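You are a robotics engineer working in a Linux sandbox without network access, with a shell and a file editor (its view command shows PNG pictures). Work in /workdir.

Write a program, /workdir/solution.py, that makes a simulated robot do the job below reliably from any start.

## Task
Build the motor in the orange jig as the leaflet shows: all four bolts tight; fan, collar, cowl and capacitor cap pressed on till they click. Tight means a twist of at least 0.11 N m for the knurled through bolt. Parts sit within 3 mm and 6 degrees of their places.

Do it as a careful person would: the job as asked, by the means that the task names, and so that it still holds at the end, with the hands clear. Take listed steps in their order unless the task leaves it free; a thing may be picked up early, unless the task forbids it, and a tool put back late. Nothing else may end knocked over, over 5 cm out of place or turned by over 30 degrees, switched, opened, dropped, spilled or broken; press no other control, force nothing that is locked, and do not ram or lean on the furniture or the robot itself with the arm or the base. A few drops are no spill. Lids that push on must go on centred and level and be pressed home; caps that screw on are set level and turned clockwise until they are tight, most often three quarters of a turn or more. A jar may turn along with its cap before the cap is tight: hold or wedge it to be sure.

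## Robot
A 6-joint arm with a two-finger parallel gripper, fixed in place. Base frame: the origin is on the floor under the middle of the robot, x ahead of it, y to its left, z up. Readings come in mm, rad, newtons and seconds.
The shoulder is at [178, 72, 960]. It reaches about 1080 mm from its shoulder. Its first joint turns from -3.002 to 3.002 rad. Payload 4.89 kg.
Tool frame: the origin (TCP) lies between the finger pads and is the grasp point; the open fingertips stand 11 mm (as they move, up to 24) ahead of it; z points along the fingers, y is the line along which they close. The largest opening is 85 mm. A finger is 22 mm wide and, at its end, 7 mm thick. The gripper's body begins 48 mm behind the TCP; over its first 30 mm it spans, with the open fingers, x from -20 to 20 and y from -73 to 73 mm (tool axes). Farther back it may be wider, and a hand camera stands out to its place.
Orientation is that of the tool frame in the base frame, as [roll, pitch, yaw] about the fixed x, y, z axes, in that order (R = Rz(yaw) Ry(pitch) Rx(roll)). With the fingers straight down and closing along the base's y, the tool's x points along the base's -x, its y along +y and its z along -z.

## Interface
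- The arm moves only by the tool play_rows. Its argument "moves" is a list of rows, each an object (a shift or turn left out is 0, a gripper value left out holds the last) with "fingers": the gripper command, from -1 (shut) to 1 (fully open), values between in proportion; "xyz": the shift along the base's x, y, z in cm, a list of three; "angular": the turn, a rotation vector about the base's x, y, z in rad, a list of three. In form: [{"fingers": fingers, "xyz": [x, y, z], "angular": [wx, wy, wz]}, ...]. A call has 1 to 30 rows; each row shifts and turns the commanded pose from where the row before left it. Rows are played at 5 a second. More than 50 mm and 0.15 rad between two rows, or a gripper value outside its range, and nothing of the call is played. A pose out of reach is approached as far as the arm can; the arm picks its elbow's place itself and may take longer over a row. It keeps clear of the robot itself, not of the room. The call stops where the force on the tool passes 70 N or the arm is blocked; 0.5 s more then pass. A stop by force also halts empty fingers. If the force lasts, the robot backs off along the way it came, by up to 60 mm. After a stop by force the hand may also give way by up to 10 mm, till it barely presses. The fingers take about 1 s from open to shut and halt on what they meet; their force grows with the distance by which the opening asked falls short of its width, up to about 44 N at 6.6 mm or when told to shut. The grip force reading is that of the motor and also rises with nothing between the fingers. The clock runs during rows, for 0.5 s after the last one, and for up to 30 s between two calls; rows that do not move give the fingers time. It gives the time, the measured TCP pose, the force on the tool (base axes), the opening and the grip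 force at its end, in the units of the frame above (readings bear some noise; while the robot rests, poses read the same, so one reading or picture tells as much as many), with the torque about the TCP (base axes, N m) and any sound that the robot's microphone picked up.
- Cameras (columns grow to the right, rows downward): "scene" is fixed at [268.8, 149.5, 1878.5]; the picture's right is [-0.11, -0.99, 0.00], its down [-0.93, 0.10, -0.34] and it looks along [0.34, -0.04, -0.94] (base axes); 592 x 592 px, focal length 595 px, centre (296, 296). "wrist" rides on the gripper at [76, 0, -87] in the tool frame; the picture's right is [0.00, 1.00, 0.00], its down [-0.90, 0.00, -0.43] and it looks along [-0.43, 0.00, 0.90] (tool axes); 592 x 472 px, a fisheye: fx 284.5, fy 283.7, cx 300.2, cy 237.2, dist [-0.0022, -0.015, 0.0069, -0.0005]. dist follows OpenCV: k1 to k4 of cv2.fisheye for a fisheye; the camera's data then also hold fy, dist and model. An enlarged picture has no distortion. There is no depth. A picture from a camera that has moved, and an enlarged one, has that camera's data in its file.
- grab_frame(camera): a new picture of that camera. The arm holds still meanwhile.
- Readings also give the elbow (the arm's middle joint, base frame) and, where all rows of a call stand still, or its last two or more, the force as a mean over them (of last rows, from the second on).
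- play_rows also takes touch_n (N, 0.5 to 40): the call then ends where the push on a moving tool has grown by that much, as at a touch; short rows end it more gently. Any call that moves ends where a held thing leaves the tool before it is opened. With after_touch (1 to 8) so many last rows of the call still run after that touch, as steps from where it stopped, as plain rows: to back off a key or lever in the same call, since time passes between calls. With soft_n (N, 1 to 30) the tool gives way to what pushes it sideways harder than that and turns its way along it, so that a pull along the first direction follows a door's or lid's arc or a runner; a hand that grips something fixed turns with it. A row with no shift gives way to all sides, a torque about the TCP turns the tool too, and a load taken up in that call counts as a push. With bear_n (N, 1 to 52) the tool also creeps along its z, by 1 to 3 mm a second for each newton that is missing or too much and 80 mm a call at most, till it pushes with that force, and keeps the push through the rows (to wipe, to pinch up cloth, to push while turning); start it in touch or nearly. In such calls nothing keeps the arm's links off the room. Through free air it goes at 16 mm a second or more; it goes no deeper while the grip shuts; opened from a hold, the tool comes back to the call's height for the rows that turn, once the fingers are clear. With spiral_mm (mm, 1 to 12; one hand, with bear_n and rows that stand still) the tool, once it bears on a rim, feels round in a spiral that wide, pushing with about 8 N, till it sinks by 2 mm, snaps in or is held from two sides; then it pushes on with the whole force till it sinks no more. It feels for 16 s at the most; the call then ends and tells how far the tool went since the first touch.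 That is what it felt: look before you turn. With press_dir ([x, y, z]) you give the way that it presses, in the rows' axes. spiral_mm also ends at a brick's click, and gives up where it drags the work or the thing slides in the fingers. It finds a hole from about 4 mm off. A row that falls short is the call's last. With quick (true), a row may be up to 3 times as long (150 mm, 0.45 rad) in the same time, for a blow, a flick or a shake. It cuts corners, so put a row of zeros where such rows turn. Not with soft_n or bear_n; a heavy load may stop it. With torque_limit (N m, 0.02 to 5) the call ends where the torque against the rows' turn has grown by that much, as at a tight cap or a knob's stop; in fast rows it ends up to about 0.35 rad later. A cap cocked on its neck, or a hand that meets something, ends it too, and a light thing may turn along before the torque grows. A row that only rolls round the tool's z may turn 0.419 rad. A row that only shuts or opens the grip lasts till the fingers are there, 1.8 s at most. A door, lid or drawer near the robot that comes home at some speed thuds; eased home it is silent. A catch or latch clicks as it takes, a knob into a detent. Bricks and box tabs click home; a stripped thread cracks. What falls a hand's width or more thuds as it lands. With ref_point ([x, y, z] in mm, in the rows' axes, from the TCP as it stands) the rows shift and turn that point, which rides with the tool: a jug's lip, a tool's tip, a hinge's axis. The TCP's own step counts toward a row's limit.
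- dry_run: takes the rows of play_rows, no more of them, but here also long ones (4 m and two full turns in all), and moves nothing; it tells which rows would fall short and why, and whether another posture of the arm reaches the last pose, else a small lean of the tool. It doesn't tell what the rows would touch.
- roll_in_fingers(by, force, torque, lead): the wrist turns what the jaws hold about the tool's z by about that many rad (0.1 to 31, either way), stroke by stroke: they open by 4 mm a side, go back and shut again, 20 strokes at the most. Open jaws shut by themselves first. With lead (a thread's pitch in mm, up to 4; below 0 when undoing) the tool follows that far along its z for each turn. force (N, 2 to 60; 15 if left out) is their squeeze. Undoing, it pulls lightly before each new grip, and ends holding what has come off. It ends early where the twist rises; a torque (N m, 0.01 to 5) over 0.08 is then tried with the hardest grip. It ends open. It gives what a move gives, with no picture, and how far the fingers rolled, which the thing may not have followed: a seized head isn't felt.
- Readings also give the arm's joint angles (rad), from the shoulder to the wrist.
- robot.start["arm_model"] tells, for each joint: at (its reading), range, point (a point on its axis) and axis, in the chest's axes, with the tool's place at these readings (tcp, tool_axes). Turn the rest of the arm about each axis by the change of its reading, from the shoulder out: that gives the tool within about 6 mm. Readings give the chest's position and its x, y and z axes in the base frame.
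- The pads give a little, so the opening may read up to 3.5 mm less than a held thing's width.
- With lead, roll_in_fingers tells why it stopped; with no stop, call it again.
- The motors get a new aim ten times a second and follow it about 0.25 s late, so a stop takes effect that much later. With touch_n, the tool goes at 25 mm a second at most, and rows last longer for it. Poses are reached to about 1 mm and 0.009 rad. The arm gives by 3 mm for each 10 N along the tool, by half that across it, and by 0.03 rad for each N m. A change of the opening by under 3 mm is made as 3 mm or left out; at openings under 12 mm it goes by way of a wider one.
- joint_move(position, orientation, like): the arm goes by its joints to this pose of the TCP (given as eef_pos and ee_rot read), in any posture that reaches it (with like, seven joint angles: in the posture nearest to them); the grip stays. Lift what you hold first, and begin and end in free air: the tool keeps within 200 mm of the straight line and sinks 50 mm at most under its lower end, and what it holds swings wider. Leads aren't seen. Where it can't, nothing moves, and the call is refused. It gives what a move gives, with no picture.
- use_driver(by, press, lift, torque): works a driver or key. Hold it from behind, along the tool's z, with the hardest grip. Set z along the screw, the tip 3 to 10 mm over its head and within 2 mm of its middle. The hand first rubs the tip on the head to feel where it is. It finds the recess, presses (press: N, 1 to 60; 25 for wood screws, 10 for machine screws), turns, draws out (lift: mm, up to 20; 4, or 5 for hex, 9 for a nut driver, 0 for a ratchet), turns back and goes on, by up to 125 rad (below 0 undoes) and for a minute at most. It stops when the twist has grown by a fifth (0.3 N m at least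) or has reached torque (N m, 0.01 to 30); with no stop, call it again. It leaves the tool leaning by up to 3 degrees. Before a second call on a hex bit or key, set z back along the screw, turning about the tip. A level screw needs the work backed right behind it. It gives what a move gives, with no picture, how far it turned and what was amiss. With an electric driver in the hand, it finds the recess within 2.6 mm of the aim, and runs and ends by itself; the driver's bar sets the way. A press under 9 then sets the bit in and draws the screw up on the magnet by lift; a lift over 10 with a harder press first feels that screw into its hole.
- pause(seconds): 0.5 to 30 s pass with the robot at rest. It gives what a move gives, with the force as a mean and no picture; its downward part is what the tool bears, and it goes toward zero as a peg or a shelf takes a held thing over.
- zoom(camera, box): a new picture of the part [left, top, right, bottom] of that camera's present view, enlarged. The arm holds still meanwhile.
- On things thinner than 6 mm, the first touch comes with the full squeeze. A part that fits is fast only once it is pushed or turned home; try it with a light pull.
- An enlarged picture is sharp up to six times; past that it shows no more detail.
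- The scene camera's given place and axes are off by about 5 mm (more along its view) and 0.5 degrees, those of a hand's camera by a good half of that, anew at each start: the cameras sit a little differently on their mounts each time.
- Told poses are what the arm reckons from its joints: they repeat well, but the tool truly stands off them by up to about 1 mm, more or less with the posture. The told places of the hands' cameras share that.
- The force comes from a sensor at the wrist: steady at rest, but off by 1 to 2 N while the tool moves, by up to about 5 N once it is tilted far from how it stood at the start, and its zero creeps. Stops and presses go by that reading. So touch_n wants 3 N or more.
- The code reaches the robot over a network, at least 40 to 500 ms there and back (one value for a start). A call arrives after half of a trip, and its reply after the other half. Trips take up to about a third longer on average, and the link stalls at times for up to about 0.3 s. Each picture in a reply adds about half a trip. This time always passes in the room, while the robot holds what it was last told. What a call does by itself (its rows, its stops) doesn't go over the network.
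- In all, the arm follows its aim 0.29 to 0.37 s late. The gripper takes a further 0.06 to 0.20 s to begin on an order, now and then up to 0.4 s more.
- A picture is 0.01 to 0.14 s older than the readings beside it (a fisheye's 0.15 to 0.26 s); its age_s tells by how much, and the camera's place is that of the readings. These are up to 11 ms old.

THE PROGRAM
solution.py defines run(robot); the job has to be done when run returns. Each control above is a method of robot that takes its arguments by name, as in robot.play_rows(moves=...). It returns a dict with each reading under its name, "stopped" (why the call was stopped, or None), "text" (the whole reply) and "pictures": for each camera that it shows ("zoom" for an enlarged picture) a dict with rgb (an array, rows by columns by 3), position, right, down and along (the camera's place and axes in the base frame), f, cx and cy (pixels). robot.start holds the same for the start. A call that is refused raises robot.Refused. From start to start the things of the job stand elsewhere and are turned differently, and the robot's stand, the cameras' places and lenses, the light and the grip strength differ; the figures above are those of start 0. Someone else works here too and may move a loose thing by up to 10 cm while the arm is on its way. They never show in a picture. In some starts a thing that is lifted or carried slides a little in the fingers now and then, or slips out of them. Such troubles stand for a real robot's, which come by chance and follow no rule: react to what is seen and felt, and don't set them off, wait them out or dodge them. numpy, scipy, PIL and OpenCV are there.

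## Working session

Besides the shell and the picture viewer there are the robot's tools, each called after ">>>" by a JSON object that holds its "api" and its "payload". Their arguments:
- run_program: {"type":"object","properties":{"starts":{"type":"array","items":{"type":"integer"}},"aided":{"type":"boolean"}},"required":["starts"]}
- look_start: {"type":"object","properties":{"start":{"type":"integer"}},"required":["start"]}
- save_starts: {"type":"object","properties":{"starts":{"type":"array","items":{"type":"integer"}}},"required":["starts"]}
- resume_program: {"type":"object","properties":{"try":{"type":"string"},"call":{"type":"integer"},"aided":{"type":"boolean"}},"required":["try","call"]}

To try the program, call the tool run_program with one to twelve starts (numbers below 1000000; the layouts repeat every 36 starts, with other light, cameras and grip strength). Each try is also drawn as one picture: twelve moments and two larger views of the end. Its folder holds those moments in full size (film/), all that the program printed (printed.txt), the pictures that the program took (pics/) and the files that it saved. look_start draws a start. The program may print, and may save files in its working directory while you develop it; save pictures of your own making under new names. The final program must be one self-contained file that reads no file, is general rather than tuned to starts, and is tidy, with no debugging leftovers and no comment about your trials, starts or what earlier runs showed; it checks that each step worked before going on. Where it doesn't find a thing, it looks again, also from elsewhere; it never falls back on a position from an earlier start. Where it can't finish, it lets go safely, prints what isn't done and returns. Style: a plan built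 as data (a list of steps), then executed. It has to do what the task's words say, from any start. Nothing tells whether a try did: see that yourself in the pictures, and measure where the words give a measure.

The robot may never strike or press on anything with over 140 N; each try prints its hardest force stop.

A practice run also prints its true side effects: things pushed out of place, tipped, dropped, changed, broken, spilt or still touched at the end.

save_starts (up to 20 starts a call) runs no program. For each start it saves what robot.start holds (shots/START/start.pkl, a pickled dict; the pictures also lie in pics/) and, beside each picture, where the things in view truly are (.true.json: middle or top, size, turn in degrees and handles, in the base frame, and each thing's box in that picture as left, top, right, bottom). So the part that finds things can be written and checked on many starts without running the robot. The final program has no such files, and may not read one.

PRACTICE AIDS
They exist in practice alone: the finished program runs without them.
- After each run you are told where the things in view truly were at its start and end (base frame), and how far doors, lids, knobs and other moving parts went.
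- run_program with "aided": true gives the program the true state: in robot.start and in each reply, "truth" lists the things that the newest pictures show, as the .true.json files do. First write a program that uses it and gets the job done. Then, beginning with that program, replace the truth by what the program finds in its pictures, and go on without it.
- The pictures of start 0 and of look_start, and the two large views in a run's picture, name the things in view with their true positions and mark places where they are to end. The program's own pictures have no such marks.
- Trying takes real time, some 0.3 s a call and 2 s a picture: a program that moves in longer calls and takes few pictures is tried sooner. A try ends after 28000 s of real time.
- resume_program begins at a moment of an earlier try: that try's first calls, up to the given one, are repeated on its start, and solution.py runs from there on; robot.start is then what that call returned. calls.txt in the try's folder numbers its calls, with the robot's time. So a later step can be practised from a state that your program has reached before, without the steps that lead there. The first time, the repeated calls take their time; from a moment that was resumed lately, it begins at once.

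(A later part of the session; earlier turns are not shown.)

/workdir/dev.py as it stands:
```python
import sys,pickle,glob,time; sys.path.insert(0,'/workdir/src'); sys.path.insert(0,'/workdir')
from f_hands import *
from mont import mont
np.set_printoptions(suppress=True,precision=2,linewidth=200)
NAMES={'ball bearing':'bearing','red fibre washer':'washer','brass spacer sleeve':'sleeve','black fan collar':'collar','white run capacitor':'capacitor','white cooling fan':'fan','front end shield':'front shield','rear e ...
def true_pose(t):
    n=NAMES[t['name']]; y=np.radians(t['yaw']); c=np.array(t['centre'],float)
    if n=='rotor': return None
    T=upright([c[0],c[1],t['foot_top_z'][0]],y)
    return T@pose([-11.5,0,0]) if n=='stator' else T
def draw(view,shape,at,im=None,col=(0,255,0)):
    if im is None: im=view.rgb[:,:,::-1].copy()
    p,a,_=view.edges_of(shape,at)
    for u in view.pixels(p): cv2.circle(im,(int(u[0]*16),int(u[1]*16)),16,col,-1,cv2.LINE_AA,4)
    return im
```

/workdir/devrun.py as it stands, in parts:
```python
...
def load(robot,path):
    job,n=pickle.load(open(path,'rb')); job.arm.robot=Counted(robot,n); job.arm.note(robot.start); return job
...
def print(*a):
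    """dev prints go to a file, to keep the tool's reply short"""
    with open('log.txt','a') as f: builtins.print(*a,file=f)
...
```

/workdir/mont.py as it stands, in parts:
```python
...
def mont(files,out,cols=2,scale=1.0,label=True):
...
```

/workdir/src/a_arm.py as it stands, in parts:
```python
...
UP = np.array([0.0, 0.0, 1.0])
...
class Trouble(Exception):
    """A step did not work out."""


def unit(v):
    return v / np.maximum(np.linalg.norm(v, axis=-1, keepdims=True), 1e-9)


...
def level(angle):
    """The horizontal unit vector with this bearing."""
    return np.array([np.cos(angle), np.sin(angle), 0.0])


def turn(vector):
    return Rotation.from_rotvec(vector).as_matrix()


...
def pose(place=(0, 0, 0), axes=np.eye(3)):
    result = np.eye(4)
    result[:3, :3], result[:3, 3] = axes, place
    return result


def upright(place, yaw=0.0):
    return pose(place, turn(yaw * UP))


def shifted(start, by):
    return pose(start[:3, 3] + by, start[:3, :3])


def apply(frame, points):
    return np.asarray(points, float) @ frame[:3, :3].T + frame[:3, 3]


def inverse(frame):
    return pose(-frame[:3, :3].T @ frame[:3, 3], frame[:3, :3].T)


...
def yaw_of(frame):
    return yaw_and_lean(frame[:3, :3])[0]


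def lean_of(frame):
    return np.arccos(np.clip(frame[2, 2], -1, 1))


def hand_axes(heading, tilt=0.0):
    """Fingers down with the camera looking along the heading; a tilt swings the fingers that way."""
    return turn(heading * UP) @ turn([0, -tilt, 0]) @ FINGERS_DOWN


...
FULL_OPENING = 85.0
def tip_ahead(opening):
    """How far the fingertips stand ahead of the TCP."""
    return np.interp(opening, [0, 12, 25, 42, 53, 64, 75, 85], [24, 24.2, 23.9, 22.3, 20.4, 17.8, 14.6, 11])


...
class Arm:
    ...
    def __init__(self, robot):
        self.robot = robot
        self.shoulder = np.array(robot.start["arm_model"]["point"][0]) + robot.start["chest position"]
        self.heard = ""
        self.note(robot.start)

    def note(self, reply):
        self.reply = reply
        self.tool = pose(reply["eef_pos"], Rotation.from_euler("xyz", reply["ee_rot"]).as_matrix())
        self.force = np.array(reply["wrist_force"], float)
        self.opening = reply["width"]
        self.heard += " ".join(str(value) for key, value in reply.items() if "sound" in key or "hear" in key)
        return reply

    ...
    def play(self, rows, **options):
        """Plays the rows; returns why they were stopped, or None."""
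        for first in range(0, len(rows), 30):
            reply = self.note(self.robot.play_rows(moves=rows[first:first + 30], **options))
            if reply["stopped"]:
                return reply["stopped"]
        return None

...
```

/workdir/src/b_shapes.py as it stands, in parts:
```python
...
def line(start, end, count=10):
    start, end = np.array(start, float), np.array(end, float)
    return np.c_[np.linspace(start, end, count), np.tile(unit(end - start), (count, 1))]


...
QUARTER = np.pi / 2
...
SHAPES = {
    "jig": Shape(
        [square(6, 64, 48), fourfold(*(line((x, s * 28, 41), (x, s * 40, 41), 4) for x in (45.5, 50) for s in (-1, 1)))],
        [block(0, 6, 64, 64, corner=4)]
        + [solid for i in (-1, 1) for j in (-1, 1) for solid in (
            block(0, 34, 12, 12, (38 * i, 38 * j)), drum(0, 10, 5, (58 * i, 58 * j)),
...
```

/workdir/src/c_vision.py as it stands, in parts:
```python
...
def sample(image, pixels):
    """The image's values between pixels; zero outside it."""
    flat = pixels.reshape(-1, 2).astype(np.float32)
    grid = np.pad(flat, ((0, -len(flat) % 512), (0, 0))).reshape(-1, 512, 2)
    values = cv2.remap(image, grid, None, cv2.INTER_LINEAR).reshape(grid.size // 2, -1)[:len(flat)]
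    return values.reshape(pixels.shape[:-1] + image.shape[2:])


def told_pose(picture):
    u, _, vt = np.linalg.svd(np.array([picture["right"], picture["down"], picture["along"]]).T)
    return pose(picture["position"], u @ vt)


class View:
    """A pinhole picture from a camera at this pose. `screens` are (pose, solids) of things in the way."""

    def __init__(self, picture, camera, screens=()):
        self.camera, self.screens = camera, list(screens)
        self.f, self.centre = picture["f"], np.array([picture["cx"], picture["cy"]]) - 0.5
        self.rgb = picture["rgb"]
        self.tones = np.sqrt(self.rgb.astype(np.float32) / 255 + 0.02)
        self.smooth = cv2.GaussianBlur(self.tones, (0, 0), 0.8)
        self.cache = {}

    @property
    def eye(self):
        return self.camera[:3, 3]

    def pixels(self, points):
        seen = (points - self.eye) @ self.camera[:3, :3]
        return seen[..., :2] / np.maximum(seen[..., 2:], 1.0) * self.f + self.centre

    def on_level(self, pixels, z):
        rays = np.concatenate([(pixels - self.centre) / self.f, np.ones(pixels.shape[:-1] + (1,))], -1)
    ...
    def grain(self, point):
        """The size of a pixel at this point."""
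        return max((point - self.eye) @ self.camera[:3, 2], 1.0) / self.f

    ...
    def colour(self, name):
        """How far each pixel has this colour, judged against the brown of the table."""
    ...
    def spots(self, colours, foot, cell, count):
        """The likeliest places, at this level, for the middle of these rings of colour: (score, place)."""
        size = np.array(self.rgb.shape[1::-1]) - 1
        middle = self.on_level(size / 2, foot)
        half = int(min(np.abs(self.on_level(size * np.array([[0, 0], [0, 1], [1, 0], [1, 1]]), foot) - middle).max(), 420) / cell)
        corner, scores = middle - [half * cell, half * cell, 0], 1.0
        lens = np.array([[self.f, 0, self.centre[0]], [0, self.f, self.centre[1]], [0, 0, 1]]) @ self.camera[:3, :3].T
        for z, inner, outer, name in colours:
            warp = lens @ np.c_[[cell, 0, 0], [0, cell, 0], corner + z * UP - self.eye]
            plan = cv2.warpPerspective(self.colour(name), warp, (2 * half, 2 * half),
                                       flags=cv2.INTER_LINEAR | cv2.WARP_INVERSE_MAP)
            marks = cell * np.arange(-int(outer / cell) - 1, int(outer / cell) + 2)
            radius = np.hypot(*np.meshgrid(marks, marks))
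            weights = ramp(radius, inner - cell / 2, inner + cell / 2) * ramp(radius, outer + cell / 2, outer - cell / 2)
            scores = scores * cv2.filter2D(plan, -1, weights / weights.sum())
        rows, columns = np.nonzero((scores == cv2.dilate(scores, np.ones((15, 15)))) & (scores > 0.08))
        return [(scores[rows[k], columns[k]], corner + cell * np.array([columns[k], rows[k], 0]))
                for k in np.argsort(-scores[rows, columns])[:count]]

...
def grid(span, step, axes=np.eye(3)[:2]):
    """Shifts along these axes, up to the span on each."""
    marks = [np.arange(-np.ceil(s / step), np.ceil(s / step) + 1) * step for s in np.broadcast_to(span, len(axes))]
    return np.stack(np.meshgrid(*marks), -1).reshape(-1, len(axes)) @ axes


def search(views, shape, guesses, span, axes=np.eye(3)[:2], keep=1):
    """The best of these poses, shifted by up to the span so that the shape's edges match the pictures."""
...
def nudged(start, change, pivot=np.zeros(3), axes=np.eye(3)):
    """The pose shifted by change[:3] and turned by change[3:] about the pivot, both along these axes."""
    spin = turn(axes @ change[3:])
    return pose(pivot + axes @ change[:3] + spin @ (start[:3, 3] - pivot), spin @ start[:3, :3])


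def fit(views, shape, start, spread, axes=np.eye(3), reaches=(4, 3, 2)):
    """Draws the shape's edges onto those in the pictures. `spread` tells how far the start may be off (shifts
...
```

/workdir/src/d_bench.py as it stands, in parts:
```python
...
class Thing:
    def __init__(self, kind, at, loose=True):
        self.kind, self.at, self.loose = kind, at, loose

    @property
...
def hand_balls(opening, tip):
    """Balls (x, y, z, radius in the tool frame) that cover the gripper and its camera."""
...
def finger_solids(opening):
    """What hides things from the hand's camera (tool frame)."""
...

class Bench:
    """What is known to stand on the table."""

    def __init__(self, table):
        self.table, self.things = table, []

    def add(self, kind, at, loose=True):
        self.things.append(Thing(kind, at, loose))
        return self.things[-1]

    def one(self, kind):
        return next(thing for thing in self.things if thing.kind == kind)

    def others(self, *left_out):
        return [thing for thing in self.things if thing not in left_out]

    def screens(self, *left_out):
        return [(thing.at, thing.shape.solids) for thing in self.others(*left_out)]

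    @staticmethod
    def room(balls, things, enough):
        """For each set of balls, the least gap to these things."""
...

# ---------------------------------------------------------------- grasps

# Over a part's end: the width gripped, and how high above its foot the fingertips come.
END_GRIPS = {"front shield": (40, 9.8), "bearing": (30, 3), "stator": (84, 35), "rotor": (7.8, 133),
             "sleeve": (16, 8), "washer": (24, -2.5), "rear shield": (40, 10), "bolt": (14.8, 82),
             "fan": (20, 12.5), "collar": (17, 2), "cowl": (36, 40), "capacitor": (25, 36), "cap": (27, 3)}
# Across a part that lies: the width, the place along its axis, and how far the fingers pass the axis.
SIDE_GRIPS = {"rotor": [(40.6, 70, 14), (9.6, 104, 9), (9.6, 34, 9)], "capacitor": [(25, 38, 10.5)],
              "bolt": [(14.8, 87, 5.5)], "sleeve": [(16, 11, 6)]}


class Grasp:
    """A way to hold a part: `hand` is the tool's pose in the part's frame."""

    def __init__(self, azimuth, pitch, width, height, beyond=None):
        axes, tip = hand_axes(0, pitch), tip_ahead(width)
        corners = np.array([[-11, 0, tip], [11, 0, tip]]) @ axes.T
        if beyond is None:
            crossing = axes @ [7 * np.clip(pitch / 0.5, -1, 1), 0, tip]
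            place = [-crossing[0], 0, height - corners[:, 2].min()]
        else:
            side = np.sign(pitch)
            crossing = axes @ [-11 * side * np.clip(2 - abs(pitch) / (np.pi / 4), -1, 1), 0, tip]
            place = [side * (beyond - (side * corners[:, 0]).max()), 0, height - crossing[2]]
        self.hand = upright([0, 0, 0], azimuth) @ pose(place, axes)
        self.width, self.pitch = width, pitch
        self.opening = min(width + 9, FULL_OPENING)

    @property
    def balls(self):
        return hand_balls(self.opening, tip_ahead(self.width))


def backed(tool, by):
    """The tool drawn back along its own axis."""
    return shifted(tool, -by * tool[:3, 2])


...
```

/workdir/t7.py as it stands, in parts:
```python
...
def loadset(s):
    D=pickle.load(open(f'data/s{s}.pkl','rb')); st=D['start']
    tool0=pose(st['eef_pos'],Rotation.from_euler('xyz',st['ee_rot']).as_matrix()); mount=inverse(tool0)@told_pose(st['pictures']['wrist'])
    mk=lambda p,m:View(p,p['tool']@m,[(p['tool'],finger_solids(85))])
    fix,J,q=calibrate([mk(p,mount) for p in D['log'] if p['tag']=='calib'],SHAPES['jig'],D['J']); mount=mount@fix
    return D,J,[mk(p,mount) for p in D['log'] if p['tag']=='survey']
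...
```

```bash
cd /workdir && git init -q 2>/dev/null; mkdir -p old && cp src/*.py old/ && mv src/d_finder.py src/e_finder.py && mv src/e_eye.py src/f_eye.py && mv src/f_hands.py src/g_hands.py && python3 - <<'E'
s=open('src/a_arm.py').read()
s=s.replace('''    """A step did not work out."""
''','''    """A step did not work out."""


class Dropped(Trouble):
    """What the fingers held has left them."""
''')
s=s.replace('''        self.heard = ""
''','''        self.clicks = 0
''').replace('''        self.heard += " ".join(str(value) for key, value in reply.items() if "sound" in key or "hear" in key)
''','''        self.clicks += "click" in reply["text"]
''').replace('''            if reply["stopped"]:
                return reply["stopped"]
''','''            if "left the tool" in (reply["stopped"] or ""):
                raise Dropped("a part slipped out of the fingers")
            if reply["stopped"]:
                return reply["stopped"]
''')
open('src/a_arm.py','w').write(s)

s=open('src/d_bench.py').read()
s=s.replace('''    def __init__(self, kind, at, loose=True):
        self.kind, self.at, self.loose = kind, at, loose
''','''    """loose: a part that is yet to be fitted; astray: not surely at `at`; socket: how deep it stands in a hole."""

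    def __init__(self, kind, at, loose=True, socket=0.0):
        self.kind, self.at, self.loose, self.socket, self.astray = kind, at, loose, socket, False
''')
a=s.index('class Bench:'); b=s.index('    def one(self')
s=s[:a]+'''class Bench:
    """What is known to stand on the table. The jig's pose, with x away from the robot, is the table's frame."""

    def __init__(self, jig):
        self.frame, self.table, self.things = jig, jig[2, 3], [Thing("jig", jig, loose=False)]

    def add(self, *details):
        self.things.append(Thing(*details))
        return self.things[-1]

    def all(self, kind):
        return [thing for thing in self.things if thing.kind == kind]

'''+s[b:]
s=s.replace("return next(thing for thing in self.things if thing.kind == kind)","return self.all(kind)[0]")
s=s.replace('''        return [(thing.at, thing.shape.solids) for thing in self.others(*left_out)]
''','''        return [(thing.at, thing.shape.solids) for thing in self.others(*left_out) if not thing.astray]

    def spans(self, points, margin=0.0):
        """Whether the points lie over the part of the table that is worked on."""
        x, y, _ = np.moveaxis(apply(inverse(self.frame), points), -1, 0)
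        return (x > margin - 250) & (x < 380 - margin) & (np.abs(y) < 600 - margin)
''')
a=s.index('# ---------------------------------------------------------------- grasps'); b=s.index('    @property\n    def balls(self)')
s=s[:a]+'''# ---------------------------------------------------------------- grasps

# Over a part's end: the width gripped, and how high above its foot the fingertips come.
END_GRIPS = {"front shield": (40, 9.8), "bearing": (30, 3), "stator": (84, 35), "rotor": (7.8, 133),
             "sleeve": (16, 8), "washer": (24, -2.5), "rear shield": (40, 10), "bolt": (14.8, 82),
             "fan": (20, 12.5), "collar": (17, 2), "cowl": (36, 40), "capacitor": (25, 37), "cap": (27, 3)}
# Across a part that lies: the width, the place along its axis, and how far the fingers pass the axis.
SIDE_GRIPS = {"rotor": [(40.6, 70, 14), (9.6, 102, 9), (9.6, 36, 9)], "capacitor": [(25, 41, 10.5)],
              "bolt": [(14.8, 87, 5.5)], "sleeve": [(16, 12, 6)]}
HEADROOM = 1.2


class Grasp:
    """A way to hold a part: `hand` is the tool's pose in the part's frame. The tool comes from the part's upper
    end, turned by the azimuth and pitched away from its axis; `aside` moves the pads off the part's middle."""

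    def __init__(self, azimuth, pitch, width, height, beyond=None, aside=0.0):
        axes, tip = hand_axes(0, pitch), tip_ahead(width)
        corners = np.array([[-11, 0, tip], [11, 0, tip]]) @ axes.T
        if beyond is None:
            crossing = axes @ [7 * np.clip(pitch / 0.5, -1, 1), 0, tip]
            place = [aside - crossing[0], 0, height - corners[:, 2].min()]
        else:
            side = np.sign(pitch)
            crossing = axes @ [-11 * side * np.clip(2 - abs(pitch) / (np.pi / 4), -1, 1), 0, tip]
            place = [side * (beyond - (side * corners[:, 0]).max()), 0, height - crossing[2]]
        self.hand = upright([0, 0, 0], azimuth) @ pose(place, axes)
        self.width, self.pitch, self.aside = width, pitch, aside
        self.opening = min(width + 9, FULL_OPENING)
        self.balls = hand_balls(self.opening, tip)


'''+s[s.index('def backed('):]
open('src/d_bench.py','w').write(s)
E
cat > src/e_finder.py <<'E'
from d_bench import *  # dev

# ---------------------------------------------------------------- recognising things in pictures

FLAT, PROPPED = False, True


def on_its_side(shape, place, bearing):
    """The pose of a toppled thing whose thickest part rests on this place."""
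    along, radius, slope, _ = shape.toppled
    axes = turn(bearing * UP) @ turn([0, QUARTER - slope, 0])
    return pose(place + radius * UP - along * axes[:, 2], axes)


def freedom(shape, at, propped):
    """How far, and along which axes, a fit may move a resting thing; a propped one may lie higher and aslant."""
    rise, lean = (4, 0.1) if propped else (0.3, 0.002)
    if lean_of(at) < 0.8:
        return (5, 5, rise, lean, lean, 0.1 if shape.period else 1e-4), np.eye(3)
    along = unit(at[:3, 2] * [1, 1, 0])
    return (5, 5, rise if propped else 0.03, 1e-4, lean if propped else 3e-4, 0.1), np.c_[along, np.cross(UP, along), UP]


def best_fit(views, shape, guesses, propped):
    return max((fit(views, shape, guess, *freedom(shape, guess, propped)) for guess in guesses), key=lambda item: item[1])


def examine(view, shape, place, lying):
    """The pose of such a thing about this place that best explains the picture, and how well it does."""
    if lying:
        guesses = [on_its_side(shape, place, bearing) for bearing in np.arange(0, 2 * np.pi, 5 / shape.height)]
    else:
        guesses = [upright(place, yaw) for yaw in np.arange(0, shape.period or 1e-3, 4 / shape.radius)]
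    return best_fit([view], shape, search([view], shape, guesses, 7 if lying else 3 + shape.radius / 15, keep=3), lying)


def prop_up(views, shape, at):
    """The pose of a lying thing that may rest on others, from pictures taken from several sides."""
    pivot, axes = apply(at, [0, 0, shape.toppled[0]]), freedom(shape, at, PROPPED)[1]
    guesses = [nudged(at, np.array([0, 0, rise, 0, slope, 0]), pivot, axes)
               for rise in range(-15, 35, 5) for slope in np.arange(-3, 4) * 0.1]
    return best_fit(views, shape, search(views, shape, guesses, 8, keep=4), PROPPED)


def jig_in(view, levels):
    """The jig's pose, with its foot between these levels, and how well that explains the picture."""
    shape, found = SHAPES["jig"], [(np.eye(4), 0.0)]
    for _, place in view.spots(shape.colours, np.mean(levels), 4, 3):
        ray = (view.eye - place) / (view.eye - place)[2]
        guesses = [upright(place + (z - place[2]) * ray, yaw)
                   for z in np.arange(*levels, 12 * view.grain(place)) for yaw in np.arange(0, QUARTER, 0.1)]
        found += [fit([view], shape, guess, (8, 8, 20, 0.002, 0.002, 0.1))
                  for guess in search([view], shape, guesses, 20, keep=3)]
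    return max(found, key=lambda item: item[1])


def leaflet_in(views, frame):
    """The pose of the leaflet behind the jig: its white margin against the table."""
    margin = np.vstack([line((3, -200, 5), (3, 200, 5), 30)]
                       + [line((6, y, 10), (45, y, 72), 10) for y in (-205, 205)])[:, :3]
    outside = np.vstack([line((-9, -200, 0), (-9, 200, 0), 30)]
                        + [line((6, y, 10), (45, y, 72), 10) for y in (-222, 222)])[:, :3]
    shifts, best = grid((170, 330), 4, frame[:3, :2].T)[:, None], (0.0, None)
    for yaw in np.arange(-0.25, 0.26, 0.025):
        guess, scores = frame @ upright([260, 0, 0], yaw), 0
        for view in views:
            white, table = (sample(view.colour(name), view.pixels(apply(guess, points) + shifts))
                            for name, points in (("pale", margin), ("not grey", outside)))
            scores = scores + (white * table).mean(1)
        if scores.max() > best[0]:
            best = scores.max(), shifted(guess, shifts[scores.argmax(), 0])
    return best[1] if best[0] > 0.3 else None
E
cat > src/f_eye.py <<'E'
from e_finder import *  # dev

# ---------------------------------------------------------------- the hand's camera


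class Eye:
    """Takes enlarged pictures with the wrist camera."""

    def __init__(self, arm):
        self.arm = arm
        picture = arm.robot.start["pictures"]["wrist"]
        self.mount = inverse(arm.tool) @ told_pose(picture)
        self.f, self.centre = picture["f"], np.array([picture["cx"], picture["cy"]])
        self.size = np.array(picture["rgb"].shape[1::-1])

    def look(self, point, radius, screens=()):
        """A picture of what lies within the radius of this point."""
        camera = self.arm.tool @ self.mount
        x, y, z = apply(inverse(camera), point)
        middle = self.centre + self.f * np.arctan2(np.hypot(x, y), z) * unit(np.array([x, y]))
        half = np.clip(self.f * np.arctan(radius / np.linalg.norm([x, y, z])), 40, self.size[1] / 2 - 1)
        middle = np.clip(middle, half, self.size - half)
        reply = self.arm.robot.zoom(camera="wrist", box=[int(v) for v in (*(middle - half), *(middle + half))])
        fingers = (self.arm.tool, finger_solids(self.arm.opening))
        return View(reply["pictures"]["zoom"], camera, [fingers, *screens])

    def viewpoint(self, point, height, heading, slant, tilt):
        """The tool pose from which the camera, this high above the point, sees it at this heading and slant."""
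        axes = hand_axes(heading, tilt)
        camera = point + height * (UP - np.tan(slant) * level(heading))
        return pose(camera - axes @ self.mount[:3, 3], axes)
E
python3 - <<'E'
s=open('/workdir/src/c_vision.py').read()
s=s.replace("- middle).max(), 420) / cell)","- middle).max(), 250 * (1 + cell / 2)) / cell)")
s=s.replace('''        self.tones = np.sqrt''','''        self.brown = brown
        self.tones = np.sqrt''').replace("def __init__(self, picture, camera, screens=()):","def __init__(self, picture, camera, screens=(), brown=None):") if False else s
open('/workdir/src/c_vision.py','w').write(s)
E
sed -i 's/from f_hands import/from f_eye import/' dev.py; sed -i '/from d_finder/d' t7.py
cat > t9.py <<'E'
from t7 import *
import json
if sys.argv[1]=='jig':
  for s in range(20):
    st=pickle.load(open(f'shots/{s}/start.pkl','rb')); p=st['pictures']['scene']; v=View(p,told_pose(p)); t0=time.time()
    z=st['eef_pos'][2]; at,q=jig_in(v,(z-450,z-100)); print(s,round(z),at[:3,3].round(),round(np.degrees(yaw_of(at))),round(q,2),'%.1fs'%(time.time()-t0),end=' | ' if s%2==0 else '\n')
else:
  ims=[]
  for s in (2,3,6,9,11,13,16,17):
    D,J,V=loadset(s); t0=time.time(); L=leaflet_in([V[k] for k in (1,2,5,6)],J); print(s,(inverse(J)@L)[:3,3],np.degrees(yaw_of(inverse(J)@L)).round(1),time.time()-t0)
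    ims+=[draw(V[k],SHAPES['leaflet'],L) for k in (2,5)]
  mont(ims,'/tmp/m.png',4,.45)
E
python3 t9.py jig; python3 t9.py leaf
```

```text
0 1001 [622.  87. 736.] 0 0.99 3.0s | 1 1008 [492. 517. 737.] 45 0.96 3.2s
2 1010 [423. 521. 743.] 45 0.94 2.4s | 3 1085 [528. 485. 749.] 45 0.95 3.5s
4 1073 [487. 528. 762.] 45 0.97 3.7s | 5 1073 [535. 558. 737.] 45 0.89 3.1s
6 1005 [500. 535. 735.] 45 0.93 2.9s | 7 1054 [461. 557. 717.] 45 0.96 4.3s
8 1006 [570. 522. 745.] 45 0.99 3.3s | 9 1028 [ 495. -530.  737.] 45 0.88 3.9s
10 1012 [418. 510. 740.] 45 0.84 3.2s | 11 1068 [497. 457. 743.] 45 0.94 3.4s
12 1036 [531. 495. 737.] 45 0.99 3.0s | 13 1076 [470. 629. 756.] 44 0.9 3.8s
14 1015 [533. 632. 750.] 45 1.0 3.0s | 15 1085 [561. 583. 735.] 45 0.99 3.2s
16 1031 [606. 559. 739.] 45 0.94 4.2s | 17 1047 [594. 561. 737.] 45 1.0 3.7s
18 1097 [593. 489. 742.] 45 0.93 4.2s | 19 1062 [ 658. -179.  728.] 0 0.98 3.4s
2 [208.   4.   0.] -5.7 4.997572183609009
3 [236.  36.   0.] -5.7 5.02049708366394
6 [196.  56.   0.] 4.3 5.215814113616943
9 [244.   8.   0.] -0.0 5.005913019180298
11 [208. -28.   0.] -1.4 4.986907005310059
13 [212.  80.   0.] -2.9 5.040518045425415
16 [212.  12.   0.] 1.4 4.908797740936279
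17 [224. -52.   0.] 8.6 5.015393257141113
```

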